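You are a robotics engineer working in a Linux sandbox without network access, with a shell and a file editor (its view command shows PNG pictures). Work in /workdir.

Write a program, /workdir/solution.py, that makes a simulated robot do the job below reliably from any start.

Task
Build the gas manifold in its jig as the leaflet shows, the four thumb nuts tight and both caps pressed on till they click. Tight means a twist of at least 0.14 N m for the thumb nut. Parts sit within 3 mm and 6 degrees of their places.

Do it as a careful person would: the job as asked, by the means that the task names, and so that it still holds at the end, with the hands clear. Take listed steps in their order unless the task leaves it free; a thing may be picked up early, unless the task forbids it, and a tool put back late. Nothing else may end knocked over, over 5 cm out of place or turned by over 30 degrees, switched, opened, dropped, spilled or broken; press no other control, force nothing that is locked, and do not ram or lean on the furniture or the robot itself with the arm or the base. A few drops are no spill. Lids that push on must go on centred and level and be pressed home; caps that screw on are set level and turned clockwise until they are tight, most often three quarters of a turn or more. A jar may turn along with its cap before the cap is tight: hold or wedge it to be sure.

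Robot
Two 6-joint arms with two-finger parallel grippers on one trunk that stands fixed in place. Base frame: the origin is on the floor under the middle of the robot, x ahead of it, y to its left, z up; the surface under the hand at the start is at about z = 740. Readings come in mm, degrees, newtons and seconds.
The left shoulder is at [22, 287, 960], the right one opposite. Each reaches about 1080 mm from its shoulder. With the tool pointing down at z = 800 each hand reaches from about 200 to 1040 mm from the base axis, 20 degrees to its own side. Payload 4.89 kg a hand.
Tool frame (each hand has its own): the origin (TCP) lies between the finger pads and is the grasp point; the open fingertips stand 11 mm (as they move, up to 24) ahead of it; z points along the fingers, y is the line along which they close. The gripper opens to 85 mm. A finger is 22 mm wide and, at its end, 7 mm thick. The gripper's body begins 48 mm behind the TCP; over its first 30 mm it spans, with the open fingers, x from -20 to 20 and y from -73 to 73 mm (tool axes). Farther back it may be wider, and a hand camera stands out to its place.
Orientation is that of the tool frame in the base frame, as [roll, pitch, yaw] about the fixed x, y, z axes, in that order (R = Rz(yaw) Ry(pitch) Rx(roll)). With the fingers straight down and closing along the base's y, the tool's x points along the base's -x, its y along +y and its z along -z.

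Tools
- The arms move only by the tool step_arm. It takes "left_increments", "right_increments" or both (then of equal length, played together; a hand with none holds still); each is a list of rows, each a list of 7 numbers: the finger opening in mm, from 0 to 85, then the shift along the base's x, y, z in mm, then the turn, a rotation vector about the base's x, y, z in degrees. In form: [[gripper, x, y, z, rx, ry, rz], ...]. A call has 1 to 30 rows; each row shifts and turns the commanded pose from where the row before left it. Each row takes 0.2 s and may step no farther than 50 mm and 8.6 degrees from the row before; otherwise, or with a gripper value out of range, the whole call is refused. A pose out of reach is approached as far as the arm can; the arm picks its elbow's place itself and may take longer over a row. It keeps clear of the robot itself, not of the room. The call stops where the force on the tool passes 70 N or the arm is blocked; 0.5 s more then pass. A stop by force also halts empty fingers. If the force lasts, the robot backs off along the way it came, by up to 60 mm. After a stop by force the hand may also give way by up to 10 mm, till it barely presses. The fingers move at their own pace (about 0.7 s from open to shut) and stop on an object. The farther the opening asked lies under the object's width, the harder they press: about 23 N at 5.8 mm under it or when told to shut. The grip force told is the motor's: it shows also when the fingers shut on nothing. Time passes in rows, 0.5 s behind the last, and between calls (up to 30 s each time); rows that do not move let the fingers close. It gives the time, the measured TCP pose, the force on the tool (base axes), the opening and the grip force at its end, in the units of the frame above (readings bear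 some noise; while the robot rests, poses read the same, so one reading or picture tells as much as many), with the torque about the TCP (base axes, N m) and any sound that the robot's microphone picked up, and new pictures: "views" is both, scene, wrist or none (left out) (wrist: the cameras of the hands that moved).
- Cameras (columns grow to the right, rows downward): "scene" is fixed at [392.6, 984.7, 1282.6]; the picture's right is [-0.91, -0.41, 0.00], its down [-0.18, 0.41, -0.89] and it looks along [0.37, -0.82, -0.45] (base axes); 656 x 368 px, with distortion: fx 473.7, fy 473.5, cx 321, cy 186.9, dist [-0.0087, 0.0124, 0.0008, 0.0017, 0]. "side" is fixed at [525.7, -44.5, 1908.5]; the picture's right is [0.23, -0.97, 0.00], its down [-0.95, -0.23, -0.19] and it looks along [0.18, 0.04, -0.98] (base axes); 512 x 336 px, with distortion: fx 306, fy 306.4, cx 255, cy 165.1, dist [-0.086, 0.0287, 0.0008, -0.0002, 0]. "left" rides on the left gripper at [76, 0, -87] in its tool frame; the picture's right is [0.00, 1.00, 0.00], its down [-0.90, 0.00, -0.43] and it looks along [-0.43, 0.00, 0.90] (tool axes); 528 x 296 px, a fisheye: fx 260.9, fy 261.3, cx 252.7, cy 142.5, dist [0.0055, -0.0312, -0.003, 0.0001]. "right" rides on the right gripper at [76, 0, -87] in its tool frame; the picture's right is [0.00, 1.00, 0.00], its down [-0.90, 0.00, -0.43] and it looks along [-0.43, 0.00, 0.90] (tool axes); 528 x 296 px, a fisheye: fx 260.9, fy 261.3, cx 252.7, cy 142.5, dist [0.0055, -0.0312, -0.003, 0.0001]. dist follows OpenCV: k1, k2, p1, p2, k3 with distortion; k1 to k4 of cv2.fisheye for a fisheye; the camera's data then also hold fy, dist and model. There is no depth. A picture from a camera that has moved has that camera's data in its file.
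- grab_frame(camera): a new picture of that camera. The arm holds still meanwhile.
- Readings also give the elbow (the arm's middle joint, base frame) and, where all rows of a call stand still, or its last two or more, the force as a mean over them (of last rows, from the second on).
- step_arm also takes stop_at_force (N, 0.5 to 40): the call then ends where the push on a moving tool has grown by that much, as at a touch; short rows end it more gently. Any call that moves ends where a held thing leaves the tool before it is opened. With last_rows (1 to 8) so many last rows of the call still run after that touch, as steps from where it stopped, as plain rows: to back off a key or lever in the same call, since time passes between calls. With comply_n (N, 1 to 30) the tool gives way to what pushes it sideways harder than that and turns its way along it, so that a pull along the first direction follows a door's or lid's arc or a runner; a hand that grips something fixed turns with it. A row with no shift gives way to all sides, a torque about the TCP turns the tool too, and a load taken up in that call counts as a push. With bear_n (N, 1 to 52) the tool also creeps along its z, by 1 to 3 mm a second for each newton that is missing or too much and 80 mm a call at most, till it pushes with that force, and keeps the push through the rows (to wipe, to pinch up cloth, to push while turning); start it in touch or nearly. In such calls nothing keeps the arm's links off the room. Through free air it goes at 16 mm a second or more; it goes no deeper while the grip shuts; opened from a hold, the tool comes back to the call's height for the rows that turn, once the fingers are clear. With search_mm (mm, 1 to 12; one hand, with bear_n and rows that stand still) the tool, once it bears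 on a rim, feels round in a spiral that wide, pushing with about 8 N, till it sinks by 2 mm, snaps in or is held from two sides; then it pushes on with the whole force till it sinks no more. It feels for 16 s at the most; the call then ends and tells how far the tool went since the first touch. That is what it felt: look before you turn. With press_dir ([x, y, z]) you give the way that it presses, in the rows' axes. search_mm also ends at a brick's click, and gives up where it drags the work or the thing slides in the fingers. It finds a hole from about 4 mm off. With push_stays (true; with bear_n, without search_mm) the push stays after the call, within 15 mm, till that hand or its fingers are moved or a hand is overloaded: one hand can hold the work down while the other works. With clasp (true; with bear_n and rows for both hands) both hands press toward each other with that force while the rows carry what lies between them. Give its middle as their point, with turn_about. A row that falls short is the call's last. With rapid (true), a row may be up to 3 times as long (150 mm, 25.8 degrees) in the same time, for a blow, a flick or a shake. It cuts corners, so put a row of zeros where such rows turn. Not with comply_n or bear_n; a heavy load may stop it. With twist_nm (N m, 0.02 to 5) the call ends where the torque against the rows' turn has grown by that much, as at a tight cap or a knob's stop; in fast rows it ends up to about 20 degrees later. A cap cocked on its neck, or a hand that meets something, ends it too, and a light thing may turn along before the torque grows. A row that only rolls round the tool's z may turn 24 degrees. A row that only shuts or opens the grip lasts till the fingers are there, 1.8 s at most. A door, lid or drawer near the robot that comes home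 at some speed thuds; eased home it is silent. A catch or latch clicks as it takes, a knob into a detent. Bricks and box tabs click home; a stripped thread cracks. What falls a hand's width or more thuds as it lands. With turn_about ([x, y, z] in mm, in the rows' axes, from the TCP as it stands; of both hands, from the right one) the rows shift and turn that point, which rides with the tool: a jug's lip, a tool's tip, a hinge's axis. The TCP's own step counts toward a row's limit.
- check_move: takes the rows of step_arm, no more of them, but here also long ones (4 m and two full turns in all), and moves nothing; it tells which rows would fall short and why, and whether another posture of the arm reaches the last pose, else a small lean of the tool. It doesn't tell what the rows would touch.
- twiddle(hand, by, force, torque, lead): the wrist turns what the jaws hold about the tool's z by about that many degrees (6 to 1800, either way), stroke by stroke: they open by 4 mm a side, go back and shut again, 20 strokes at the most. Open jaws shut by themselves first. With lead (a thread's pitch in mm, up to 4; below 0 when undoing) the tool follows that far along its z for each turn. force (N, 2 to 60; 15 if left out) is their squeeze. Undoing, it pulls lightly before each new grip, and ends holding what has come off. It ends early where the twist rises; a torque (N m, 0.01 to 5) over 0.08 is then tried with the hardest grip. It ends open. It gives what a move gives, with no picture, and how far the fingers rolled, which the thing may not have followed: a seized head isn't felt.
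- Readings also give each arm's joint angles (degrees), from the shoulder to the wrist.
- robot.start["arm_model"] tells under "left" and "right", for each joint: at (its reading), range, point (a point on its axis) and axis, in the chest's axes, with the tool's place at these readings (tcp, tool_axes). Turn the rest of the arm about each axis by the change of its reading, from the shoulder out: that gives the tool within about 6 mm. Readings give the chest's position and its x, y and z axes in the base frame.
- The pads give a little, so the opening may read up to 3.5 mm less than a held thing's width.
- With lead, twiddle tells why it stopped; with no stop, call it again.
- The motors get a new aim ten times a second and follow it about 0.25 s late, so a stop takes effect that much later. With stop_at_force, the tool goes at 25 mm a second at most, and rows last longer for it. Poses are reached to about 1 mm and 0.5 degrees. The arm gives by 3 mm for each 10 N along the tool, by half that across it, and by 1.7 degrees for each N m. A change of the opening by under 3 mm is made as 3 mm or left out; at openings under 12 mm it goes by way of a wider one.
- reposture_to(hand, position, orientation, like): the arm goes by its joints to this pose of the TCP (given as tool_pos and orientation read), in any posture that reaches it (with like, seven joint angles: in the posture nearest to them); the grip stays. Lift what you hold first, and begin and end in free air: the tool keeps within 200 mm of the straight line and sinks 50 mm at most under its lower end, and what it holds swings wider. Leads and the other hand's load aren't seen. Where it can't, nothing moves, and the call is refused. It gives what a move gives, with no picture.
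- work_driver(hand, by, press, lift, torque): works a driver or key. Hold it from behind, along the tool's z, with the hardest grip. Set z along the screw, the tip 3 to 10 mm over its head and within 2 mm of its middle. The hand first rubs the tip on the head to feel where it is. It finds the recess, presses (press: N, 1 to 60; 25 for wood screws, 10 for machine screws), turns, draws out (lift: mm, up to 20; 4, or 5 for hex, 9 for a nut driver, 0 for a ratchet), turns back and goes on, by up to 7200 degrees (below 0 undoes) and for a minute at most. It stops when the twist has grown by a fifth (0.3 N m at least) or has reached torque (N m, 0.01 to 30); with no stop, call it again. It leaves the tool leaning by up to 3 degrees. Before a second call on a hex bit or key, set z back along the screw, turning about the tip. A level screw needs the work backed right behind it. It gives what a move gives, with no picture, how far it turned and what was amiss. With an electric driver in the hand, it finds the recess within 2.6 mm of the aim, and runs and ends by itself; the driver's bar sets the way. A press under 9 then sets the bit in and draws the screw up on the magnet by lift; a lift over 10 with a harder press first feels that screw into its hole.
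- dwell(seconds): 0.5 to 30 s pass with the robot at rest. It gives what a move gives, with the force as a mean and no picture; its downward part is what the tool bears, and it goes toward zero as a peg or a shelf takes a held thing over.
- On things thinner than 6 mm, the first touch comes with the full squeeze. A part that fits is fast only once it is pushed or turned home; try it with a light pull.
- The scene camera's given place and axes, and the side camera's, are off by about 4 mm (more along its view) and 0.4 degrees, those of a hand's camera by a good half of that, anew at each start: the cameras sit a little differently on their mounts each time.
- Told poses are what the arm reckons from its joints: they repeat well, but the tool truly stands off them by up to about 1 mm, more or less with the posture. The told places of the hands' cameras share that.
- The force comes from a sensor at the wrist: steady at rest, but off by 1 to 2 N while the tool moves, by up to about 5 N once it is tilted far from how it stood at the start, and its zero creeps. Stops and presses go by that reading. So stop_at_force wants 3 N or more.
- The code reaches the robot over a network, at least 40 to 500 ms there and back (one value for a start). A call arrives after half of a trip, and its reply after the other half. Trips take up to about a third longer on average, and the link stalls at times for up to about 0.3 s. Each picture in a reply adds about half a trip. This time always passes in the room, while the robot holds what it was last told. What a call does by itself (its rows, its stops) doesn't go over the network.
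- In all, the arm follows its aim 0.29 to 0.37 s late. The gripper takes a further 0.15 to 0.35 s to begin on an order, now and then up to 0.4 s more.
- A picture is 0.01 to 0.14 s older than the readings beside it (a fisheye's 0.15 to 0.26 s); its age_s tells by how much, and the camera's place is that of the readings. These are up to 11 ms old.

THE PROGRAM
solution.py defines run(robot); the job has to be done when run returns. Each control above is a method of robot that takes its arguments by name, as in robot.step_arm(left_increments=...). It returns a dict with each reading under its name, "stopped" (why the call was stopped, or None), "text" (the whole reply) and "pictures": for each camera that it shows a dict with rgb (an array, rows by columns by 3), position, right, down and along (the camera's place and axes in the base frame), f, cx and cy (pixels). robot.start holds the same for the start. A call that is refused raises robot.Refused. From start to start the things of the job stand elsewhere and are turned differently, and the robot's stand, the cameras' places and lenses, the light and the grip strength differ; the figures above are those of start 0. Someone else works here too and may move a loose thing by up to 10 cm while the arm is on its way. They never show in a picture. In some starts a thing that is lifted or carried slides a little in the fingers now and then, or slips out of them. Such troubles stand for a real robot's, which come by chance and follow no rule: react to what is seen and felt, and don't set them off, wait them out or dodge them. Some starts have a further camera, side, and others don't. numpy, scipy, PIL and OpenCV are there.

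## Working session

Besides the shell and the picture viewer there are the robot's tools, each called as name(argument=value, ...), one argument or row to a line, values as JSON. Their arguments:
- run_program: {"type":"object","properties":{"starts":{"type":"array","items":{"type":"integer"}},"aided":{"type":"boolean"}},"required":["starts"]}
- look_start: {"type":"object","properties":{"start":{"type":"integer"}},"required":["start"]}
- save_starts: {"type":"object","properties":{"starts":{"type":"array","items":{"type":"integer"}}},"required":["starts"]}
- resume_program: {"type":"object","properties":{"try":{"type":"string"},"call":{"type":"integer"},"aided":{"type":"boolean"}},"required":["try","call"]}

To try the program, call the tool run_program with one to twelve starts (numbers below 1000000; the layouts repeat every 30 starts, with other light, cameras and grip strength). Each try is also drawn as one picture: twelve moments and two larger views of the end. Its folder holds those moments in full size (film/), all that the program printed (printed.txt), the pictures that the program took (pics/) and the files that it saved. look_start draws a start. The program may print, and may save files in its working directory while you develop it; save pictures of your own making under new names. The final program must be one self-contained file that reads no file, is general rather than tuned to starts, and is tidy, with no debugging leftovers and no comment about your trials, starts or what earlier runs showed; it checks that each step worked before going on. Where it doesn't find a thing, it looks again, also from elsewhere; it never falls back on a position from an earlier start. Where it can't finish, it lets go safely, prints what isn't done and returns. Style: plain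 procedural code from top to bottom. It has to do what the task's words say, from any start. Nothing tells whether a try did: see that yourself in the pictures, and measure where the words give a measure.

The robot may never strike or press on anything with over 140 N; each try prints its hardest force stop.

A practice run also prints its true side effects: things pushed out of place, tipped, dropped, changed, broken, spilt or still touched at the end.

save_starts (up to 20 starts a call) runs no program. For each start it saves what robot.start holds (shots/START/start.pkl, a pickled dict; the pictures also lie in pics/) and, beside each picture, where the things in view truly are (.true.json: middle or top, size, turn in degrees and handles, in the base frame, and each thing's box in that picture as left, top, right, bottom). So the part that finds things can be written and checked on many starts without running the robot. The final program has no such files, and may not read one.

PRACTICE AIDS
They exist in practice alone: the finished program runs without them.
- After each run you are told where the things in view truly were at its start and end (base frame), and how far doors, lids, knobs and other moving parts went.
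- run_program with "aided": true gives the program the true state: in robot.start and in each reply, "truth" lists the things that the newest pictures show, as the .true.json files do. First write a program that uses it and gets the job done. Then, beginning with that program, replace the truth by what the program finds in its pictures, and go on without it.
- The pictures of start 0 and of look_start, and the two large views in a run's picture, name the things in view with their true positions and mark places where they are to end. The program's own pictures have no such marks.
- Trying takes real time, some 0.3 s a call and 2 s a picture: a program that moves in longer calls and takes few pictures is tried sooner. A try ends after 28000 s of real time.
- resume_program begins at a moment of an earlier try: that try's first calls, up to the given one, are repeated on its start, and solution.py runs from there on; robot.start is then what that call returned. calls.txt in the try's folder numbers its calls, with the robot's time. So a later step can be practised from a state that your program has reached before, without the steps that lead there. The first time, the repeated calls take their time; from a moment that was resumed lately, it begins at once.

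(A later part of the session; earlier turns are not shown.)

```bash
cd /workdir; grep -n -A400 "seal at -112" runs/014_start18/log.txt | cut -c1-230 | head -190
```

```text
76:[485 c247 p54] ## seal at -112 mm: done
77-[485 c247 p54] plan direct 5.0 pipe [942.  14. 773.] tilt 0 s0.73 true-est [-2.7  1.4 -0.5] tilt 0 | l [939.  18. 771.] tilt 16 cam 0.2 yaw -92 -> l [803.   3. 804.] tilt 16 cam 0.2 yaw -91
78-[497 c252 p56]   found pipe [940.  12. 773.] tilt 0 s0.69 true-est [-0.8  3.1 -0.3] tilt 0 shown 0.56
79-[497 c252 p56] plan direct 4.0 pipe [940.  12. 773.] tilt 0 s0.69 true-est [-0.8  3.1 -0.3] tilt 0 | l [937.  16. 771.] tilt 16 cam 0.2 yaw -92 -> l [803.   3. 804.] tilt 16 cam 0.2 yaw -91
80-[511 c260 p56]   descend left 0.9 lateral [-0.  -0.1]
81-[513 c261 p56]   grasp opening 16.4
82-[519 c265 p57]   hover jig [ 0.  -0.2  0.3] pipe [806.  -1. 834.] tilt 0 s0.69 true-est [-0.3  2.9  0.3] tilt 0 | fit [0.2 0.  1. ] [-0.  -4.4  0. ] [5.9 1.7]
83-[531 c272 p57]   descend left 6.3 lateral [-0.9 -1.2]
84-[536 c273 p57]     step_arm stopped in row 3 (left hand): it sank and bears again, or is held from two  {'the left tool went since the first touch': [0.4, -0.2, -6.0]}
85-[557 c286 p58]   descend left 1.8 lateral [0.6 0.1]
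86-[570 c294 p59]   descend left 2.0 lateral [-0.  0.]
87-[571 c295 p59] ## pipe at 0 mm: done
88-[571 c295 p59] plan direct 2.5 saddle [ 883. -484.  751.] tilt 0 s0.85 true-est [-0.3  0.1  0.6] tilt 0 | r [ 880. -483.  776.] tilt 10 cam 0.2 yaw -25 -> r [803. 124. 814.] tilt 10 cam 0.2 yaw -0
89-[584 c301 p61]   found saddle [ 884. -484.  752.] tilt 0 s0.90 true-est [-1.3  0.1  0.4] tilt 0 shown 1.00
90-[584 c301 p61] plan direct 1.6 saddle [ 884. -484.  752.] tilt 0 s0.90 true-est [-1.3  0.1  0.4] tilt 0 | r [ 881. -483.  776.] tilt 10 cam 0.2 yaw -26 -> r [803. 124. 814.] tilt 10 cam 0.2 yaw -0
91-[593 c305 p61]   descend left -0.1 lateral [ 0.7 -0.3]
92-[594 c306 p61]   grasp opening 18.0
93-[603 c310 p62]   hover jig [ 0.5 -0.1 -0.3] saddle [806. 124. 816.] tilt 0 s0.90 true-est [-0.3  1.2 -0.1] tilt 0 | fit [-0. -0. -0.] [-0.  0.  0.] [7.7 1.9]
94-[609 c313 p62]   descend left 10.2 lateral [-0.1  0.1]
95-[618 c314 p62]     step_arm stopped in row 3 (right hand): it sank and bears again, or is held from two {'the right tool went since the first touch': [-2.2, -4.7, 0.8]}
96-[621 c317 p63]   hover jig [ 0.1  0.2 -0.3] saddle [806. 124. 816.] tilt 0 s0.90 true-est [-0.7  1.8  0.2] tilt 0 | fit [ 0.1 -0.   0.1] [-0. -0.  0.] [7.3 1.7]
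97-[628 c320 p63]   descend left 10.4 lateral [-0.2 -0.6]
98-[634 c321 p63]     step_arm stopped in row 3 (right hand): it sank and bears again, or is held from two {'the right tool went since the first touch': [-2.8, 1.5, -0.2]}
99-[660 c335 p64]   descend left -0.9 lateral [ 0.4 -0.2]
100-[662 c336 p64] ## saddle at 112 mm: done
101-[662 c336 p64] plan direct 2.1 saddle [ 706. -264.  752.] tilt 0 s0.86 true-est [-0.2  0.2 -0. ] tilt 0 | r [ 706. -264.  777.] tilt 0 cam -0.0 yaw 22 -> r [806.  49. 814.] tilt 0 cam -0.0 yaw -0
102-[674 c342 p66]   found saddle [ 707. -264.  752.] tilt 0 s0.88 true-est [-0.8  0.2  0.4] tilt 0 shown 1.00
103-[674 c342 p66] plan direct 1.1 saddle [ 707. -264.  752.] tilt 0 s0.88 true-est [-0.8  0.2  0.4] tilt 0 | r [ 707. -264.  776.] tilt 0 cam 0.0 yaw 23 -> r [806.  49. 814.] tilt 0 cam -0.0 yaw -0
104-[684 c346 p66]   descend left -0.6 lateral [-0.4  0. ]
105-[686 c347 p66]   grasp opening 18.0
106-[693 c351 p67]   hover jig [-0.   0.  -0.4] saddle [806.  48. 815.] tilt 0 s0.88 true-est [-1.8  1.7  0.5] tilt 1 | fit [-0.6  0.  -0.3] [-0.   2.3 -0. ] [4.8 1. ]
107-[704 c358 p67]   descend left 10.5 lateral [-0.2 -0.2]
108-[712 c359 p67]     step_arm stopped in row 3 (right hand): it sank and bears again, or is held from two {'the right tool went since the first touch': [2.8, 0.7, 0.0]}
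109-[715 c362 p68]   hover jig [-0.   0.  -0.3] saddle [807.  49. 816.] tilt 0 s0.88 true-est [-1.5  1.1  0.1] tilt 0 | fit [-0.6  0.  -0.4] [-0.   2.3  0. ] [4.4 1. ]
110-[727 c369 p68]   descend left 10.4 lateral [-0.   0.3]
111-[734 c370 p68]     step_arm stopped in row 3 (right hand): it sank and bears again, or is held from two {'the right tool went since the first touch': [2.7, 0.4, 0.0]}
112-[736 c371 p68] ## the saddle didn't go into its seat
113-[746 c377 p68]   descend left -0.0 lateral [0.4 0.2]
114-[752 c380 p68] plan direct 1.1 saddle [694.  80. 752.] tilt 0 s0.88 | r [694.  80. 776.] tilt 0 cam -0.0 yaw 30 -> r [806.  49. 814.] tilt 0 cam -0.0 yaw -0
115-[756 c384 p70]   found saddle [694.  81. 752.] tilt 0 s0.88 true-est [-0.9  0.   0.4] tilt 0 shown 1.00
116-[756 c384 p70] plan direct 1.1 saddle [694.  81. 752.] tilt 0 s0.88 true-est [-0.9  0.   0.4] tilt 0 | r [694.  81. 776.] tilt 0 cam 0.0 yaw 30 -> r [806.  49. 814.] tilt 0 cam -0.0 yaw -0
117-[771 c392 p70]   descend left 0.9 lateral [-0.6 -0.2]
118-[772 c393 p70]   grasp opening 18.0
119-[778 c397 p71]   hover jig [ 0.   0.2 -0.3] saddle [806.  48. 815.] tilt 0 s0.88 true-est [-1.5  1.6  0.5] tilt 0 | fit [0.5 0.  0.5] [-0.  -0.7 -0. ] [5.5 0.9]
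120-[785 c400 p71]   descend left 9.0 lateral [0.  0.5]
121-[793 c401 p71]     step_arm stopped in row 3 (right hand): it sank and bears again, or is held from two {'the right tool went since the first touch': [2.6, 0.2, 0.0]}
122-[809 c412 p72]   descend left 0.9 lateral [ 0.5 -0.1]
123-[811 c413 p72] ## saddle at 38 mm: done
124-[811 c413 p72] plan direct 2.1 saddle [ 657. -325.  752.] tilt 0 s0.88 true-est [0.3 0.1 0.4] tilt 0 | r [ 657. -325.  776.] tilt 0 cam 0.0 yaw 42 -> r [806. -26. 814.] tilt 0 cam -0.0 yaw -0
125-[818 c418 p74]   found saddle [ 657. -324.  752.] tilt 0 s0.88 true-est [-0.4 -0.5  0.4] tilt 0 shown 1.00
126-[818 c418 p74] plan direct 1.2 saddle [ 657. -324.  752.] tilt 0 s0.88 true-est [-0.4 -0.5  0.4] tilt 0 | r [ 657. -324.  776.] tilt 0 cam 0.0 yaw 42 -> r [806. -26. 814.] tilt 0 cam -0.0 yaw -0
127-[833 c426 p74]   descend left 0.1 lateral [-0.2 -0.8]
128-[834 c427 p74]   grasp opening 18.0
129-[841 c431 p75]   hover jig [-0.1  0.3 -0.5] saddle [807. -27. 816.] tilt 0 s0.88 true-est [-1.5  1.8 -0.1] tilt 0 | fit [-1.   0.  -0.7] [-0.   4.1 -0. ] [5.1 1. ]
130-[847 c434 p75]   descend left 10.0 lateral [0.5 0.4]
131-[855 c435 p75]     step_arm stopped in row 3 (right hand): it sank and bears again, or is held from two {'the right tool went since the first touch': [2.1, -0.9, 0.0]}
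132-[866 c442 p76]   descend left 0.5 lateral [-0.2  0.1]
133-[868 c443 p76] ## saddle at -38 mm: done
134-[868 c443 p76] plan direct 3.0 saddle [1002. -404.  751.] tilt 0 s0.80 true-est [0.  1.7 0.7] tilt 0 | r [ 999. -405.  776.] tilt 10 cam 0.2 yaw 16 -> r [ 802. -100.  814.] tilt 10 cam 0.2 yaw -0
135-[875 c448 p78]   found saddle [1003. -402.  752.] tilt 0 s0.89 true-est [-1.2  0.1  0.5] tilt 0 shown 1.00
136-[875 c448 p78] plan direct 2.1 saddle [1003. -402.  752.] tilt 0 s0.89 true-est [-1.2  0.1  0.5] tilt 0 | r [1000. -403.  776.] tilt 10 cam 0.2 yaw 18 -> r [ 802. -100.  814.] tilt 10 cam 0.2 yaw -0
137-[885 c452 p78]   descend left 0.1 lateral [-0.  -0.2]
138-[887 c453 p78]   grasp opening 18.0
139-[894 c457 p79]   hover jig [ 1.1  0.1 -1.2] saddle [ 806. -101.  816.] tilt 0 s0.89 true-est [-2.1  1.2 -0.3] tilt 0 | fit [ 0.6 -0.   0.5] [-0.  -0.4  0. ] [7.7 1.8]
140-[902 c461 p79]   descend left 11.0 lateral [ 0.4 -0.3]
141-[910 c462 p79]     step_arm stopped in row 3 (right hand): it sank and bears again, or is held from two {'the right tool went since the first touch': [0.8, -2.5, 0.1]}
142-[915 c466 p80]   hover jig [ 1.2  0.1 -0.7] saddle [ 806. -100.  816.] tilt 0 s0.89 true-est [-1.1  1.   0.2] tilt 0 | fit [-0. -0. -0.] [-0.  0.  0.] [7.7 1.9]
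143-[921 c469 p80]   descend left 10.3 lateral [-0.2 -0.1]
144-[929 c470 p80]     step_arm stopped in row 3 (right hand): it sank and bears again, or is held from two {'the right tool went since the first touch': [0.6, -3.1, 0.1]}
145-[931 c471 p80] ## the saddle didn't go into its seat
146-[943 c478 p80]   descend left 0.2 lateral [ 0.1 -0.4]
147-[948 c481 p80] plan direct 1.3 saddle [694.  80. 752.] tilt 0 s0.89 | r [691.  78. 776.] tilt 10 cam 0.2 yaw 30 -> r [ 802. -100.  814.] tilt 10 cam 0.2 yaw -0
148-[953 c485 p82]   found saddle [694.  81. 752.] tilt 0 s0.89 true-est [-0.7  0.2  0.4] tilt 0 shown 1.00
149-[953 c485 p82] plan direct 1.3 saddle [694.  81. 752.] tilt 0 s0.89 true-est [-0.7  0.2  0.4] tilt 0 | r [691.  79. 776.] tilt 10 cam 0.2 yaw 30 -> r [ 802. -100.  814.] tilt 10 cam 0.2 yaw -0
150-[967 c493 p82]   descend left -0.0 lateral [ 0.2 -0.3]
151-[969 c494 p82]   grasp opening 18.0
152-[975 c498 p83]   hover jig [ 0.8  0.1 -0.8] saddle [ 805. -100.  816.] tilt 0 s0.89 true-est [-1.3  1.9  0.2] tilt 0 | fit [ 0.4 -0.   0.3] [-0.  -0.3  0. ] [7.6 1.7]
153-[983 c502 p83]   descend left 10.4 lateral [-0.  -0.2]
154-[991 c503 p83]     step_arm stopped in row 3 (right hand): it sank and bears again, or is held from two {'the right tool went since the first touch': [1.0, -3.1, 0.2]}
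155-[994 c506 p84]   hover jig [ 1.1  0.1 -0.9] saddle [ 807. -100.  815.] tilt 0 s0.89 true-est [-1.5  1.5 -0.4] tilt 0 | fit [ 0.4 -0.   0.3] [-0.  -0.3  0. ] [7.7 1.8]
156-[1006 c513 p84]   descend left 10.5 lateral [ 0.1 -0.8]
157-[1023 c514 p84]     step_arm  {'the right tool went since the first touch': [-0.5, 0.1, -0.1]}
158-[1025 c515 p84] ## the saddle didn't go into its seat
159-[1041 c525 p84]   descend left 0.5 lateral [ 0.  -0.8]
160-[1047 c528 p84] plan direct 1.3 saddle [694.  80. 752.] tilt 0 s0.89 | r [691.  78. 776.] tilt 10 cam 0.2 yaw 30 -> r [ 802. -100.  814.] tilt 10 cam 0.2 yaw -0
161-[1051 c532 p86]   found saddle [694.  80. 752.] tilt 0 s0.90 true-est [-0.6 -0.3  0.4] tilt 0 shown 1.00
162-[1051 c532 p86] plan direct 1.3 saddle [694.  80. 752.] tilt 0 s0.90 true-est [-0.6 -0.3  0.4] tilt 0 | r [691.  79. 776.] tilt 10 cam 0.2 yaw 31 -> r [ 802. -100.  814.] tilt 10 cam 0.2 yaw -0
163-[1061 c536 p86]   descend left 0.3 lateral [ 0.3 -0.1]
164-[1063 c537 p86]   grasp opening 18.0
165-[1069 c541 p87]   hover jig [ 1.1  0.2 -0.7] saddle [ 806. -100.  816.] tilt 0 s0.90 true-est [-1.6  1.   0. ] tilt 0 | fit [ 0.3 -0.   0.2] [-0.  -0.2  0. ] [7.5 1.8]
166-[1081 c548 p87]   descend left 10.3 lateral [0.3 0.1]
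167-[1087 c549 p87]     step_arm stopped in row 3 (right hand): it sank and bears again, or is held from two {'the right tool went since the first touch': [-2.4, -1.5, -0.1]}
168-[1103 c560 p88]   descend left 0.1 lateral [ 0.2 -0.2]
169-[1105 c561 p88] ## saddle at -112 mm: done
170-[1105 c561 p88] plan direct 3.6 nut [ 718. -361.  749.] tilt 78 s0.87 | r [ 728. -338.  766.] tilt 43 cam -0.7 yaw 67 -> r [816. 118. 831.] tilt 35 cam 0.6 yaw 30
171-[1114 c566 p90]   found nut [ 718. -361.  749.] tilt 78 s0.88 shown 1.00
172-[1114 c566 p90] plan direct 2.6 nut [ 718. -361.  749.] tilt 78 s0.88 | r [ 728. -338.  766.] tilt 43 cam -0.7 yaw 67 -> r [816. 118. 831.] tilt 35 cam 0.6 yaw 30
173-[1123 c570 p90]   descend left -0.2 lateral [-0.2  0.1]
174-[1125 c571 p90]   grasp opening 21.6
175-[1127 c572 p90]     step_arm stopped in row 3 (right hand): the held thing left the tool; the commanded  {}
176-[1127 c572 p90] ## the nut slipped out of the fingers
177-[1129 c573 p90] plan direct 3.6 nut [694. -96. 749.] tilt 78 s0.86 true-est [-1.1  0.4 -0.1] tilt 77 | r [691. -71. 766.] tilt 43 cam -0.7 yaw 96 -> r [816. 118. 831.] tilt 35 cam 0.6 yaw 30
178-[1134 c577 p92]   found nut [693. -96. 749.] tilt 78 s0.90 true-est [-0.2  0.5 -0.1] tilt 77 shown 1.00
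179-[1134 c577 p92] plan direct 2.6 nut [693. -96. 749.] tilt 78 s0.90 true-est [-0.2  0.5 -0.1] tilt 77 | r [690. -71. 766.] tilt 43 cam -0.7 yaw 97 -> r [816. 118. 831.] tilt 35 cam 0.6 yaw 30
180-[1146 c582 p92]   descend left 0.3 lateral [-0.1  0.1]
181-[1147 c583 p92]   grasp opening 21.6
182-[1155 c587 p93]   hover jig [ 0.7  1.6 -0.6] nut [826. 123. 827.] tilt 0 s0.90 true-est [-0.   1.9 -0.6] tilt 1 | fit [-0.5  0.  -0.1] [-0.  -0.2  0. ] [7.8 2.8]
183-[1166 c594 p93]   descend left 8.6 lateral [ 0.  -0.7]
184-[1170 c595 p93]     step_arm stopped in row 3 (right hand): it sank and bears again, or is held from two {'the right tool went since the first touch': [-0.8, -0.9, -7.2]}
185-[1192 c605 p94]   descend left -0.9 lateral [-0.3 -0.2]
186-[1194 c606 p94]   nut height -0.9240166123590972
187-[1194 c606 p94] ## nut at 112 mm: done
188-[1194 c606 p94] plan direct 3.7 nut [ 721. -197.  749.] tilt 78 s0.86 true-est [-0.7 -0.   1.7] tilt 90 | l [ 696. -204.  767.] tilt 43 cam 0.7 yaw 16 -> l [831.  59. 831.] tilt 35 cam -0.6 yaw 60
189-[1202 c611 p96]   found nut [ 721. -198.  749.] tilt 78 s0.83 true-est [-1.3  0.9  2. ] tilt 90 shown 1.00
190-[1202 c611 p96]   found nut [ 719. -363.  749.] tilt 78 s0.84 shown 0.84
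191-[1202 c611 p96] plan direct 2.7 nut [ 721. -198.  749.] tilt 78 s0.83 true-est [-1.3  0.9  2. ] tilt 90 | l [ 696. -204.  766.] tilt 43 cam 0.7 yaw 14 -> l [831.  59. 831.] tilt 35 cam -0.6 yaw 60
192-[1213 c616 p96]   descend left -0.2 lateral [ 0.1 -0.1]
193-[1215 c617 p96]   grasp opening 22.0
194-[1223 c621 p97]   hover jig [-0.  -0.5  0.8] nut [825.  48. 826.] tilt 0 s0.83 true-est [-0.3  1.6  1.7] tilt 13 | fit [ 1.5 -0.   0.8] [-0.  -2.6 -0. ] [5.9 0.8]
195-[1230 c625 p97]   descend left 5.9 lateral [ 0.1 -0.1]
196-[1235 c626 p97]     step_arm stopped in row 3 (left hand): it sank and bears again, or is held from two  {'the left tool went since the first touch': [0.2, -0.7, -7.0]}
197-[1251 c635 p98]   descend left -0.5 lateral [-0.  -0.2]
198-[1252 c636 p98]   nut height -0.4817714298531244
199-[1252 c636 p98] ## nut at 38 mm: done
200-[1252 c636 p98] plan direct 3.6 nut [ 719. -363.  749.] tilt 78 s0.84 | r [ 728. -339.  766.] tilt 43 cam -0.7 yaw 68 -> r [815. -29. 831.] tilt 35 cam 0.6 yaw 15
201-[1265 c642 p100]   found nut [ 717. -362.  749.] tilt 78 s0.89 shown 1.00
202-[1265 c642 p100] plan direct 2.6 nut [ 717. -362.  749.] tilt 78 s0.89 | r [ 727. -338.  766.] tilt 43 cam -0.7 yaw 67 -> r [815. -29. 831.] tilt 35 cam 0.6 yaw 15
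203-[1275 c646 p100]   descend left 0.1 lateral [0.1 0.1]
204-[1276 c647 p100]   grasp opening 21.6
205-[1284 c651 p101]   hover jig [0.5 0.9 0. ] nut [826. -27. 826.] tilt 0 s0.89 | fit [-0.7  0.1  0.4] [-0. -1.  0.] [7.9 2.9]
206-[1296 c658 p101]   descend left 1.1 lateral [-0.7  0.3]
207-[1313 c659 p101]     step_arm  {'the right tool went since the first touch': [1.1, -2.6, -1.8]}
208-[1331 c670 p102]   descend left 0.7 lateral [-0.3  0.4]
209-[1333 c671 p102]   nut height 0.655898114860721
210-[1333 c671 p102] ## nut at -38 mm: done
211-[1333 c671 p102] plan direct 3.7 nut [ 689. -467.  749.] tilt 78 s0.83 true-est [ 0.3  1.6 -0. ] tilt 77 | r [ 686. -443.  768.] tilt 36 cam 0.6 yaw -84 -> r [ 832. -112.  829.] tilt 42 cam -0.7 yaw -60
212-[1342 c676 p104]   found nut [ 689. -467.  749.] tilt 78 s0.91 true-est [-0.2  2.4  0.1] tilt 77 shown 1.00
213-[1342 c676 p104] plan direct 2.8 nut [ 689. -467.  749.] tilt 78 s0.91 true-est [-0.2  2.4  0.1] tilt 77 | r [ 687. -444.  768.] tilt 36 cam 0.6 yaw -84 -> r [ 832. -112.  829.] tilt 42 cam -0.7 yaw -60
214-[1357 c684 p104]   descend left 0.9 lateral [0.8 0. ]
215-[1358 c685 p104]   grasp opening 21.6
216-[1366 c689 p105]   hover jig [-0.1  0.8  0.4] nut [ 826. -100.  826.] tilt 0 s0.91 true-est [0.4 1.4 0.2] tilt 0 | fit [0.1 0.  0.1] [ 0.  -0.2  0. ] [6.6 1.2]
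217-[1372 c692 p105]   descend left -0.5 lateral [-0.3 -0.9]
218-[1390 c693 p105]     step_arm  {'the right tool went since the first touch': [-1.0, -2.9, -1.1]}
219-[1408 c704 p106]   descend left 0.8 lateral [-0.3 -0.3]
220-[1410 c705 p106]   nut height 0.7521882391555001
221-[1410 c705 p106] ## nut at -112 mm: done
222-[1410 c705 p106] plan direct 1.0 test point cap [816. 284. 748.] tilt 0 s0.78 | l [816. 284. 770.] tilt 0 cam -0.0 yaw 0 -> l [806. 157. 835.] tilt 0 cam -0.0 yaw -15
223-[1422 c711 p108]   found test point cap [876. 260. 748.] tilt 0 s0.80 shown 1.00
224-[1422 c711 p108] plan direct 1.0 test point cap [876. 260. 748.] tilt 0 s0.80 | l [876. 260. 770.] tilt 0 cam 0.0 yaw 0 -> l [806. 157. 835.] tilt 0 cam -0.0 yaw -15
225-[1427 c715 p110]   found test point cap [877. 260. 748.] tilt 0 s0.85 shown 1.00
226-[1427 c715 p110] plan direct 0.0 test point cap [877. 260. 748.] tilt 0 s0.85 | l [877. 260. 770.] tilt 0 cam 0.0 yaw -0 -> l [806. 157. 835.] tilt 0 cam -0.0 yaw -15
227-[1438 c720 p110]   descend left -0.0 lateral [ 0.4 -0.2]
228-[1439 c721 p110]   grasp opening 14.8
229-[1445 c725 p111]   hover jig [-0.4 -0.4  0.6] test point cap [806. 157. 831.] tilt 0 s0.85 | fit [-0.8 -0.   0.4] [ 0.  -3.6  0. ] [8.9 7.2]
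230-[1454 c730 p111]   descend left 0.8 lateral [ 0.1 -0.3]
231-[1464 c731 p111]     step_arm stopped in row 3 (left hand): it sank and bears again, or is held from two  {'the left tool went since the first touch': [0.5, -0.1, -1.1], 'heard': 'snap'}
232-[1475 c738 p112]   descend left -1.1 lateral [-0.1 -0.2]
233-[1476 c739 p112] ## test point cap at 146 mm: done
234-[1476 c739 p112] plan direct 1.0 inlet cap [652. 230. 749.] tilt 0 s0.91 | r [652. 230. 770.] tilt 0 cam 0.0 yaw 45 -> r [ 806. -185.  858.] tilt 0 cam -0.0 yaw 15
235-[1490 c745 p114]   found inlet cap [651. 231. 749.] tilt 0 s0.93 shown 1.00
236-[1490 c745 p114] plan direct 0.0 inlet cap [651. 231. 749.] tilt 0 s0.93 | r [651. 231. 771.] tilt 0 cam 0.0 yaw 45 -> r [ 806. -185.  858.] tilt 0 cam -0.0 yaw 15
237-[1499 c749 p114]   descend left -0.2 lateral [ 0.3 -0. ]
238-[1501 c750 p114]   grasp opening 26.8
239-[1508 c754 p115]   hover jig [-0.6 -0.5  0.6] inlet cap [ 806. -185.  857.] tilt 0 s0.93 | fit [-0.8  0.   2.6] [-0.  -1.2 -0. ] [9.3 8.6]
240-[1520 c761 p115]   descend left 0.4 lateral [ 0.4 -0.5]
241-[1538 c762 p115]     step_arm  {'the right tool went since the first touch': [0.9, -0.7, -0.1]}
242-[1554 c772 p116]   descend left 0.5 lateral [0.3 0.7]
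243-[1555 c773 p116]     step_arm  {'heard': 'snap'}
244-[1555 c773 p116] ## inlet cap at -197 mm: done
245-[1561 c775 p116] ## not done: []
```

```bash
cd /workdir; for s in 6 9 18 28; do echo == $s; grep -A2 "hover jig" runs/014_start$s/log.txt | grep -v "^--" | awk '/hover jig/{match($0,/\] (valve|seal|pipe|saddle|nut|test|inlet)/); printf "\n%s ", substr($0,RSTART+2,RLENGTH-2)} /descend left/{printf "%s ", $6} /went since/{match($0,/touch.: \[[^]]*\]/); printf "%s", substr($0,RSTART+7,RLENGTH-7)}' | tr '\n' ';'; echo; done; grep -n -A22 "seal at -112" runs/014_start6/log.txt | cut -c1-220
```

```text
== 6
;valve 2.0 ;valve 2.2 ;valve 3.0 ;valve -1.0 ;seal 1.1 ;seal 3.3 ;seal -0.2 ;seal 0.2 ;pipe 7.4  [1.7, -2.5, -1.8];pipe 5.8  [4.8, -3.0, -2.2];pipe 8.9  [-1.6, 0.3, -2.8];pipe 5.8  [7.3, -2.0, -2.3];pipe 3.8  [-0.6, 2.5, -5.4];saddle 7.4 -1.3 ;saddle 18.0  [-0.7, -0.1, -8.5];saddle 9.9  [2.2, -2.0, 0.2];saddle 9.5  [-1.6, -3.3, 0.6];saddle 9.8  [-2.4, -2.6, 0.5];saddle 12.9  [-0.4, -2.0, 0.0];saddle 9.7  [-2.4, -5.3, 1.5];saddle 9.7  [-1.5, -3.0, 0.2];nut -1.1  [-0.5, 2.1, -0.7];nut -0.4  [-1.6, -3.5, -0.2];nut 0.3  [0.4, -1.4, -1.2];nut -1.5  [1.3, -2.6, -0.7];test 0.8  [1.3, 0.4, -1.0];inlet 13.5  [-0.4, 1.5, -13.6]
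== 9
;valve 2.5 ;valve 4.3  [0.4, 0.6, -3.6];valve 1.5 ;valve -0.8 ;seal 0.7 ;seal -0.6 ;seal 6.7  [-0.4, -0.5, 0.2];seal 7.3  [-1.6, 2.9, 0.3];pipe 4.8  [0.1, 0.6, -5.1];saddle 7.9 -1.1 ;saddle 7.4 -1.1 ;saddle 7.2 -1.3 ;saddle 7.9 -0.7 ;nut -1.5  [-1.9, 0.5, -1.3];nut 2.4  [2.8, 0.2, -1.6];nut 1.9  [0.9, -1.2, -1.8];nut -1.4  [-0.6, 1.9, -2.0];test 0.8  [0.8, 0.8, -4.8];inlet -0.1  [0.4, 1.7, -0.5]
== 18
;valve -0.1 ;valve 1.2 ;valve 4.2  [-0.5, 0.6, 0.1];valve 2.3 ;seal 3.3 ;seal 0.3 ;seal -0.4 ;seal 6.9  [0.2, -0.5, -7.3];pipe 6.3  [0.4, -0.2, -6.0];saddle 10.2  [-2.2, -4.7, 0.8];saddle 10.4  [-2.8, 1.5, -0.2];saddle 10.5  [2.8, 0.7, 0.0];saddle 10.4  [2.7, 0.4, 0.0];saddle 9.0  [2.6, 0.2, 0.0];saddle 10.0  [2.1, -0.9, 0.0];saddle 11.0  [0.8, -2.5, 0.1];saddle 10.3  [0.6, -3.1, 0.1];saddle 10.4  [1.0, -3.1, 0.2];saddle 10.5  [-0.5, 0.1, -0.1];saddle 10.3  [-2.4, -1.5, -0.1];nut 8.6  [-0.8, -0.9, -7.2];nut 5.9  [0.2, -0.7, -7.0];nut 1.1  [1.1, -2.6, -1.8];nut -0.5  [-1.0, -2.9, -1.1];test 0.8  [0.5, -0.1, -1.1];inlet 0.4  [0.9, -0.7, -0.1]
== 28
;valve -0.3 ;valve 2.5 ;valve -0.8 ;valve 0.1 ;seal 1.4 ;seal -1.8 ;seal 1.0 ;seal 6.4  [-3.3, 0.0, 1.0];pipe 7.8  [0.5, -1.7, -9.2];saddle 8.2 -1.2 ;saddle 8.2 -1.5 ;saddle 14.0  [0.0, 0.0, -6.8];saddle 7.3 -2.0 ;nut -1.3  [0.7, 0.2, -0.9];nut -0.3  [1.1, 1.0, -0.8];nut -1.8  [1.2, 1.2, -0.9];nut 0.3  [1.5, 3.7, -0.4];test 0.3  [-0.7, -2.5, -1.0];inlet 11.8  [0.0, -0.4, -1.7]
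78:[420 c247 p54] ## seal at -112 mm: done
79-[420 c247 p54] plan direct 1.8 pipe [1004.  354.  774.] tilt 0 s0.66 true-est [-25.5   0.   -0.7] tilt 0 | l [1000.  354.  771.] tilt 12 cam 0.2 yaw -3 -> l [805.  53. 804.] tilt 12 cam 0.2 yaw -90
80-[431 c252 p56]   found pipe [1007.  352.  773.] tilt 0 s0.75 true-est [-28.3   1.6  -0.1] tilt 0 shown 0.52
81-[431 c252 p56] plan direct 1.0 pipe [1007.  352.  773.] tilt 0 s0.75 true-est [-28.3   1.6  -0.1] tilt 0 | l [1003.  353.  771.] tilt 12 cam 0.2 yaw -3 -> l [805.  53. 804.] tilt 12 cam 0.2 yaw -90
82-[442 c259 p56]   descend left 0.2 lateral [0.7 0.2]
83-[444 c260 p56]   grasp opening 16.8
84-[454 c264 p57]   hover jig [ 0.1 -0.2  0.4] pipe [804.  49. 834.] tilt 0 s0.75 true-est [-0.2 28.4  0.8] tilt 0 | fit [-0.2 -0.1 -0.4] [-0.   1.6 -0.1] [6.  1.6]
85-[464 c271 p57]   descend left 7.4 lateral [-0.3 -0.5]
86-[477 c272 p57]     step_arm stopped in row 3 (left hand): it sank and bears again, or is held from two  {'the left tool went since the first touch': [1.7, -2.5, -1.8]}
87-[480 c275 p58]   hover jig [0.2 0.2 0.4] pipe [804.  49. 835.] tilt 0 s0.75 true-est [-0.1 26.7  2.1] tilt 2 | fit [-0.2  0.  -0.6] [0.  3.8 0.1] [5.8 1.5]
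88-[491 c282 p58]   descend left 5.8 lateral [-0.2 -0.3]
89-[508 c283 p58]     step_arm  {'the left tool went since the first touch': [4.8, -3.0, -2.2]}
90-[510 c284 p58] ## the pipe didn't go into its seat
91-[524 c293 p58]   descend left -1.5 lateral [ 0.8 -0.1]
92-[528 c296 p58] plan direct 0.5 pipe [932. 208. 773.] tilt 0 s0.75 | l [929. 211. 771.] tilt 12 cam 0.2 yaw -60 -> l [805.  53. 804.] tilt 12 cam 0.2 yaw -90
93-[532 c300 p60]   found pipe [932. 206. 773.] tilt 0 s0.71 true-est [-13.2  24.9  -0.2] tilt 0 shown 0.50
94-[532 c300 p60] plan direct 0.5 pipe [932. 206. 773.] tilt 0 s0.71 true-est [-13.2  24.9  -0.2] tilt 0 | l [930. 210. 771.] tilt 12 cam 0.2 yaw -60 -> l [805.  53. 804.] tilt 12 cam 0.2 yaw -90
95-[544 c307 p60]   descend left 0.3 lateral [-0.6 -0.1]
96-[545 c308 p60]   grasp opening 16.8
97-[551 c312 p61]   hover jig [-0.1  0.1  0.4] pipe [804.  49. 833.] tilt 0 s0.71 true-est [-0.1 28.   0.6] tilt 0 | fit [-0.2 -0.1 -0.3] [-0.   1.5 -0.1] [6.  1.6]
98-[561 c319 p61]   descend left 8.9 lateral [ 0.4 -0. ]
99-[578 c320 p61]     step_arm  {'the left tool went since the first touch': [-1.6, 0.3, -2.8]}
100-[583 c324 p62]   hover jig [ 0.1 -0.   0.4] pipe [804.  49. 834.] tilt 0 s0.71 true-est [ 0.5 27.2  1.6] tilt 2 | fit [-0.2 -0.  -0.6] [0.  3.9 0. ] [5.8 1.6]
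```

```bash
cd /workdir; grep -B5 -A4 -E "descend left (6.7|7.3) " runs/014_start9/log.txt | cut -c1-220 | head -30;  grep -B5 -A4 -E "descend left 6.4 " runs/014_start28/log.txt | cut -c1-220; grep -B5 -A4 -E "descend left (4.2|3.3) " runs/014_start18/log.txt | cut -c1-220
```

```text
[356 c220 p50]   found seal [ 813. -235.  764.] tilt 0 s0.88 true-est [ 0.5 -0.4  0.1] tilt 0 shown 1.00
[356 c220 p50] plan direct 1.7 seal [ 813. -235.  764.] tilt 0 s0.88 true-est [ 0.5 -0.4  0.1] tilt 0 | r [ 811. -233.  787.] tilt 8 cam 0.1 yaw -30 -> r [802. 124. 803.] tilt 8 cam 0.1 yaw 15
[368 c228 p50]   descend left -0.1 lateral [0.  0.8]
[369 c229 p50]   grasp opening 13.6
[376 c233 p51]   hover jig [ 0.6  0.8 -0.7] seal [805. 125. 800.] tilt 0 s0.88 true-est [ 0.2 -2.2  1.9] tilt 8 | fit [-0.3 -0.   0.2] [0.  2.6 0. ] [8.7 7. ]
[381 c236 p51]   descend left 6.7 lateral [ 0. -0.]
[399 c237 p51]     step_arm  {'the right tool went since the first touch': [-0.4, -0.5, 0.2]}
[404 c241 p52]   seated True [0. 0. 0.] seal [805. 125. 780.] tilt 0 s0.88 true-est [ 0.4 -0.9  0. ] tilt 0
[404 c241 p52] ## seal at -38 mm: done
[404 c241 p52] plan direct 2.0 seal [ 812. -194.  764.] tilt 0 s0.82 true-est [ 1.6 -0.6  0.1] tilt 0 | r [ 812. -194.  787.] tilt 0 cam -0.0 yaw -0 -> r [805.  50. 803.] tilt 0 cam -0.0 yaw 15
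[411 c246 p54]   found seal [ 813. -195.  764.] tilt 0 s0.88 true-est [ 0.7 -0.3  0. ] tilt 0 shown 1.00
[411 c246 p54] plan direct 1.1 seal [ 813. -195.  764.] tilt 0 s0.88 true-est [ 0.7 -0.3  0. ] tilt 0 | r [ 813. -195.  787.] tilt 0 cam -0.0 yaw -0 -> r [805.  50. 803.] tilt 0 cam -0.0 yaw 15
[421 c252 p54]   descend left -0.8 lateral [-0.1 -0.1]
[423 c253 p54]   grasp opening 14.0
[429 c257 p55]   hover jig [-0.3  0.6  0.2] seal [806.  50. 802.] tilt 0 s0.88 true-est [ 0.3 -2.   0. ] tilt 0 | fit [-0.1 -0.   0.4] [ 0.  2. -0.] [8.7 7.1]
[438 c264 p55]   descend left 7.3 lateral [0.7 0.6]
[446 c265 p55]     step_arm stopped in row 3 (right hand): it sank and bears again, or is held from two {'the right tool went since the first touch': [-1.6, 2.9, 0.3]}
[450 c269 p56]   seated True [0. 0. 0.] seal [805.  50. 780.] tilt 0 s0.88 true-est [0.  0.5 0. ] tilt 0
[450 c269 p56] ## seal at -112 mm: done
[450 c269 p56] plan direct 1.5 pipe [913. 170. 773.] tilt 0 s0.71 true-est [-0.8 -0.5 -0.4] tilt 0 | l [913. 171. 771.] tilt 0 cam 0.0 yaw -89 -> l [804. 151. 804.] tilt 0 cam -0.0 yaw -90
[467 c278 p56]   found seal [ 813. -184.  764.] tilt 0 s0.88 true-est [ 0.5 -0.7  0.1] tilt 0 shown 1.00
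[467 c278 p56] plan direct 2.2 seal [ 813. -184.  764.] tilt 0 s0.88 true-est [ 0.5 -0.7  0.1] tilt 0 | r [ 811. -186.  785.] tilt 8 cam 0.1 yaw 45 -> r [801.  99. 801.] tilt 8 cam 0.1 yaw 15
[479 c286 p56]   descend left -0.8 lateral [0.3 0.4]
[480 c287 p56]   grasp opening 14.1
[486 c291 p57]   hover jig [-0.1  0.5 -0. ] seal [805. 100. 803.] tilt 0 s0.88 true-est [ 1.  -1.9  0.8] tilt 2 | fit [-1.1 -0.  -0.2] [-0.   4.1  0. ] [9.  6.9]
[491 c294 p57]   descend left 6.4 lateral [-0.4  0.5]
[509 c295 p57]     step_arm  {'the right tool went since the first touch': [-3.3, 0.0, 1.0]}
[514 c299 p58]   seated True [0. 0. 0.] seal [804. 100. 780.] tilt 0 s0.88 true-est [ 0.1 -0.6  0. ] tilt 0
[514 c299 p58] ## seal at -112 mm: done
[514 c299 p58] plan direct 2.1 pipe [943. 212. 774.] tilt 0 s0.71 true-est [-1.6  0.2 -0.6] tilt 0 | l [943. 216. 771.] tilt 12 cam 0.2 yaw -89 -> l [804. 204. 804.] tilt 12 cam 0.2 yaw -90
[207 c104 p32]   found valve [676.  66. 759.] tilt 0 s0.87 true-est [0.4 0.5 0.6] tilt 0 shown 1.00
[207 c104 p32] plan direct 0.4 valve [676.  66. 759.] tilt 0 s0.87 true-est [0.4 0.5 0.6] tilt 0 | r [669.  70. 774.] tilt 0 cam -0.0 yaw 146 -> r [806. -26. 787.] tilt 0 cam -0.0 yaw -0
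[222 c112 p32]   descend left -0.7 lateral [0.4 0.6]
[224 c113 p32]   grasp opening 24.0
[232 c117 p33]   hover jig [-0.2  0.7 -0.3] valve [798. -26. 787.] tilt 0 s0.87 true-est [-1.1  1.2  0.7] tilt 0 | fit [-1.3  0.1  2.4] [-0.  -2.5  0. ] [8.  8.6]
[243 c124 p33]   descend left 4.2 lateral [ 0.9 -0.5]
[261 c125 p33]     step_arm  {'the right tool went since the first touch': [-0.5, 0.6, 0.1]}
[267 c129 p34]   seated True [ 0.6 -0.6 -0. ] valve [798. -26. 772.] tilt 0 s0.87 true-est [-1.   0.8  0. ] tilt 0
[267 c129 p34] ## valve at -38 mm: done
[267 c129 p34] plan direct 2.2 valve [912. 440. 760.] tilt 0 s0.78 true-est [-0.1  0.8  0.1] tilt 0 | l [908. 440. 774.] tilt 10 cam -0.2 yaw -2 -> l [ 802. -101.  787.] tilt 10 cam -0.2 yaw 180
--
[330 c161 p40]   found seal [ 815. -305.  764.] tilt 0 s0.88 true-est [-1.1  0.3  0.1] tilt 0 shown 1.00
[330 c161 p40] plan direct 2.3 seal [ 815. -305.  764.] tilt 0 s0.88 true-est [-1.1  0.3  0.1] tilt 0 | r [ 812. -305.  785.] tilt 8 cam 0.1 yaw 0 -> r [804. 122. 801.] tilt 8 cam 0.1 yaw 30
[340 c165 p40]   descend left 0.1 lateral [0.2 0.2]
[342 c166 p40]   grasp opening 14.0
[349 c170 p41]   hover jig [ 0.1  0.5 -0.4] seal [807. 123. 802.] tilt 0 s0.88 true-est [-0.8  1.1  1.1] tilt 3 | fit [-1.   0.   0.1] [ 0.   5.3 -0. ] [8.9 6.7]
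[357 c174 p41]   descend left 3.3 lateral [-0.6 -0.2]
[363 c178 p42]   seated True [0. 0. 0.] seal [806. 124. 780.] tilt 0 s0.88 true-est [-1.2  1.3  0. ] tilt 0
[363 c178 p42] ## seal at 112 mm: done
[363 c178 p42] plan direct 2.0 seal [ 815. -266.  764.] tilt 0 s0.87 true-est [-0.6  0.6  0. ] tilt 0 | r [ 815. -266.  787.] tilt 0 cam -0.0 yaw -0 -> r [806.  49. 803.] tilt 0 cam -0.0 yaw 15
[370 c182 p44]   found seal [ 815. -265.  764.] tilt 0 s0.89 true-est [-0.8  0.3  0. ] tilt 0 shown 1.00
```

```bash
cd /workdir; grep -rh -i -E "twiddle|rolled" runs/*/printed.txt | cut -c1-420 | sort | uniq | head -40; ls old tmp
```

```text
fingers rolled: 31.0
fingers rolled: 720.0
{'stopped': 'the twist at the wrist rose to the torque asked for', 'clock': 413.4, 'fingers rolled': 31.0, 'strokes': 2, 'truth': [{'name': 'manifold pipe', 'centre': [805.0, 100.0, 807.0], 'size': [387.0, 44.0, 67.0], 'yaw': -90.0, 'tilt': 0, 'foot_top_z': [774.0, 841.0]}, {'name': 'stud valve', 'centre': [797.0, 75.0, 772.0], 'size': [24.0, 101.0, 40.0], 'yaw': -90.0, 'tilt': 0, 'foot_top_z': [752.0, 792.0]}, {'nam
{'stopped': None, 'clock': 294.5, 'fingers rolled': 720.0, 'strokes': 6, 'truth': [{'name': 'manifold pipe', 'centre': [805.0, 100.0, 807.0], 'size': [387.0, 44.0, 67.0], 'yaw': -90.0, 'tilt': 0, 'foot_top_z': [774.0, 841.0]}, {'name': 'stud valve', 'centre': [797.0, 75.0, 772.0], 'size': [24.0, 101.0, 40.0], 'yaw': -90.0, 'tilt': 0, 'foot_top_z': [752.0, 792.0]}, {'name': 'spigot seal', 'centre': [805.0, 225.0, 780.
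{'stopped': None, 'clock': 346.3, 'fingers rolled': 720.0, 'strokes': 6, 'truth': [{'name': 'manifold pipe', 'centre': [805.0, 100.0, 807.0], 'size': [387.0, 44.0, 67.0], 'yaw': -90.0, 'tilt': 0, 'foot_top_z': [774.0, 841.0]}, {'name': 'stud valve', 'centre': [797.0, 75.0, 772.0], 'size': [24.0, 101.0, 40.0], 'yaw': -90.0, 'tilt': 0, 'foot_top_z': [752.0, 792.0]}, {'name': 'spigot seal', 'centre': [805.0, 225.0, 780.
{'stopped': None, 'clock': 398.7, 'fingers rolled': 720.0, 'strokes': 6, 'truth': [{'name': 'manifold pipe', 'centre': [805.0, 100.0, 807.0], 'size': [387.0, 44.0, 67.0], 'yaw': -90.0, 'tilt': 0, 'foot_top_z': [774.0, 841.0]}, {'name': 'stud valve', 'centre': [797.0, 75.0, 772.0], 'size': [24.0, 101.0, 40.0], 'yaw': -90.0, 'tilt': 0, 'foot_top_z': [752.0, 792.0]}, {'name': 'spigot seal', 'centre': [804.0, 225.0, 780.
old:
a_geom.py

tmp:
a.png
an1.py
an2.py
an3.py
an4.py
an5.py
an6.py
an7.py
an8.py
b.png
base.py
c.png
cal1.py
cal2.py
cam.py
corr0.npy
cover.py
cv.py
dbg.py
feat.py
fing.pkl
fitdev.py
fitjig.py
fitparts.py
grip.py
kt.py
lay.py
m.py
meas.py
mv.py
o1.txt
o2.txt
rp.py
show.py
side.png
sv.py
vt.py
w1.pkl
w10.pkl
w24.pkl
w26.pkl
```

```bash
cd /workdir; f=$(grep -l "fingers rolled" runs/*/printed.txt); echo $f; for g in $f; do grep -i -E "rolled" $g | cut -c1-200; grep -n twiddle $(dirname $g)/calls.txt | cut -c1-200; done; ls $(dirname $(echo $f | cut -d' ' -f1)); grep -v "truth" $(echo $f | cut -d' ' -f1) | tail -60 | cut -c1-250
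```

```text
runs/012_start0/printed.txt
fingers rolled: 720.0
{'stopped': None, 'clock': 294.5, 'fingers rolled': 720.0, 'strokes': 6, 'truth': [{'name': 'manifold pipe', 'centre': [805.0, 100.0, 807.0], 'size': [387.0, 44.0, 67.0], 'yaw': -90.0, 'tilt': 0, 'foo
fingers rolled: 720.0
{'stopped': None, 'clock': 346.3, 'fingers rolled': 720.0, 'strokes': 6, 'truth': [{'name': 'manifold pipe', 'centre': [805.0, 100.0, 807.0], 'size': [387.0, 44.0, 67.0], 'yaw': -90.0, 'tilt': 0, 'foo
fingers rolled: 720.0
{'stopped': None, 'clock': 398.7, 'fingers rolled': 720.0, 'strokes': 6, 'truth': [{'name': 'manifold pipe', 'centre': [805.0, 100.0, 807.0], 'size': [387.0, 44.0, 67.0], 'yaw': -90.0, 'tilt': 0, 'foo
fingers rolled: 31.0
{'stopped': 'the twist at the wrist rose to the torque asked for', 'clock': 413.4, 'fingers rolled': 31.0, 'strokes': 2, 'truth': [{'name': 'manifold pipe', 'centre': [805.0, 100.0, 807.0], 'size': [3
150:150 294.5 s twiddle
152:152 346.3 s twiddle
154:154 398.7 s twiddle
156:156 413.4 s twiddle
calls.txt
film
film.png
g_done.pkl
g_hover.pkl
g_in.pkl
g_over.pkl
g_search.pkl
n_done.pkl
n_hover.pkl
n_in.pkl
n_over.pkl
n_search.pkl
n_shut.pkl
pics
printed.txt
solution.py
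t_0.pkl
t_1.pkl
t_2.pkl
t_3.pkl
t_down.pkl
t_hover.pkl
y_done.pkl
y_hover.pkl
y_in.pkl
y_over.pkl
y_search.pkl
chest position: [0.0, 0.1, 959.9]
chest axes: [[1.0, 0.0, 0.0], [0.0, 1.0, 0.0], [0.0, 0.0, 1.0]]
fingers rolled: 720.0
strokes: 6
    thumb nut [1024.0, -151.0, 749.0] -48.0 77
    thumb nut [1019.0, -24.0, 749.0] -29.0 77
    thumb nut [824.0, 225.0, 797.0] 148.0 0
clock: 413.4
left_tool_pos: [823.9, 225.7, 833.5]
left_orientation: [179.9, 1.1, -160.0]
left_contact_force: [0.1, 0.0, -0.4]
left_mean force: [-0.06, -0.01, -0.56]
left_torque: [0.01, 0.0, -0.01]
left_opening: 32.9
left_grasp_force: 0.1
left_joint angles: [4.7, 48.6, 0.0, 66.7, 116.2, 90.6, 24.6]
left_elbow: [377.1, 387.0, 1241.1]
right_tool_pos: [600.5, -350.7, 949.0]
right_orientation: [179.9, 0.1, -179.8]
right_contact_force: [-0.2, -0.1, -0.9]
right_mean force: [-0.16, 0.21, -0.65]
right_torque: [-0.01, -0.04, 0.0]
right_opening: 24.0
right_grasp_force: 0.0
right_joint angles: [-7.0, 11.2, 0.0, 107.1, 118.3, 89.9, -7.2]
right_elbow: [143.0, -422.9, 1377.0]
chest position: [0.0, 0.1, 959.9]
chest axes: [[1.0, 0.0, 0.0], [0.0, 1.0, 0.0], [0.0, 0.0, 1.0]]
fingers rolled: 31.0
strokes: 2
stopped: the twist at the wrist rose to the torque asked for
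    thumb nut [1024.0, -151.0, 749.0] -48.0 77
    thumb nut [1019.0, -24.0, 749.0] -29.0 77
    thumb nut [824.0, 225.0, 797.0] 121.0 0
shut t 421.0 l [776.9, 341.2, 772.1] err [0.4 0.2 0.1] [-179.9, 0.0, -179.7] F [-0.1, -0.5, 0.3] T [0.09, -0.01, 0.0] o 14.9 22.8  []
over t 425.9 l [804.5, 257.1, 850.7] err [ 0.4 -0.3 -0.1] [-179.9, 0.0, 179.8] F [-0.6, -0.2, 0.1] T [0.07, -0.08, -0.01] o 14.9 22.9  []
in t 430.2 l [804.7, 257.4, 837.9] err [0.6 0.  0. ] [-179.9, 0.0, 179.8] F [0.4, 0.1, 1.5] T [0.01, 0.04, 0.0] o 14.9 22.8 stopped in row 17 (left hand): the force []
left to go -8.899999999999977
search t 435.6 l [806.1, 258.4, 834.3] err [0. 0. 0.] [179.7, -0.2, 179.7] F [-0.1, 0.0, 0.7] T [0.01, 0.02, 0.0] o 14.9 22.5 stopped in row 3 (left hand): it sank an ['the left tool went since the first touch: [1.4, 0.7, -3.3]', 'heard: snap']
ight_elbow: [143.0, -422.9, 1377.0]
left joints allow a turn about the tool's z of: [170.0, -170.0]
the left tool went since the first touch: [1.4, 0.7, -3.3]
chest position: [0.0, 0.1, 959.9]
chest axes: [[1.0, 0.0, 0.0001], [0.0, 1.0, 0.0], [-0.0001, 0.0, 1.0]]
heard: snap
stopped in row 3 (left hand): it sank and bears again, or is held from two sides; the commanded pose is now the measured one left to go -12.5
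    manifold pipe [805.0, 100.0, 807.0] -90.0 0
shut t 445.9 l [686.2, 170.8, 773.0] err [ 0.7 -0.2  0. ] [-179.8, -0.1, -179.9] F [0.0, -0.1, 0.7] T [0.05, -0.02, 0.01] o 26.9 22.6  []
over t 452.9 l [804.5, -84.6, 877.0] err [0.4 0.5 0.2] [-179.9, 0.1, -90.1] F [-0.4, -0.2, -0.2] T [0.05, -0.05, 0.0] o 26.9 23.0  []
in t 457.8 l [804.1, -84.2, 860.9] err [0.  0.9 0. ] [-179.9, 0.0, -90.0] F [0.2, -0.2, 0.6] T [0.08, 0.01, 0.01] o 26.9 22.9 stopped in row 20 (left hand): the force []
left to go -11.899999999999977
search t 467.5 l [805.8, -84.6, 852.4] err [0. 0. 0.] [179.8, 0.3, -89.3] F [-0.6, -0.2, 1.6] T [0.06, -0.08, 0.04] o 26.9 22.4 stopped in row 3 (left hand): it sank an ['the left tool went since the first touch: [1.6, -0.2, -8.7]', 'heard: snap']
ght_elbow: [143.0, -422.9, 1377.0]
left joints allow a turn about the tool's z of: [290.0, -50.0]
the left tool went since the first touch: [1.6, -0.2, -8.7]
chest position: [-0.1, 0.1, 959.9]
chest axes: [[1.0, 0.0, 0.0001], [0.0, 1.0, 0.0], [-0.0001, 0.0, 1.0]]
heard: snap
stopped in row 3 (left hand): it sank and bears again, or is held from two sides; the commanded pose is now the measured one left to go -20.399999999999977
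    manifold pipe [805.0, 99.0, 807.0] -90.0 0
```

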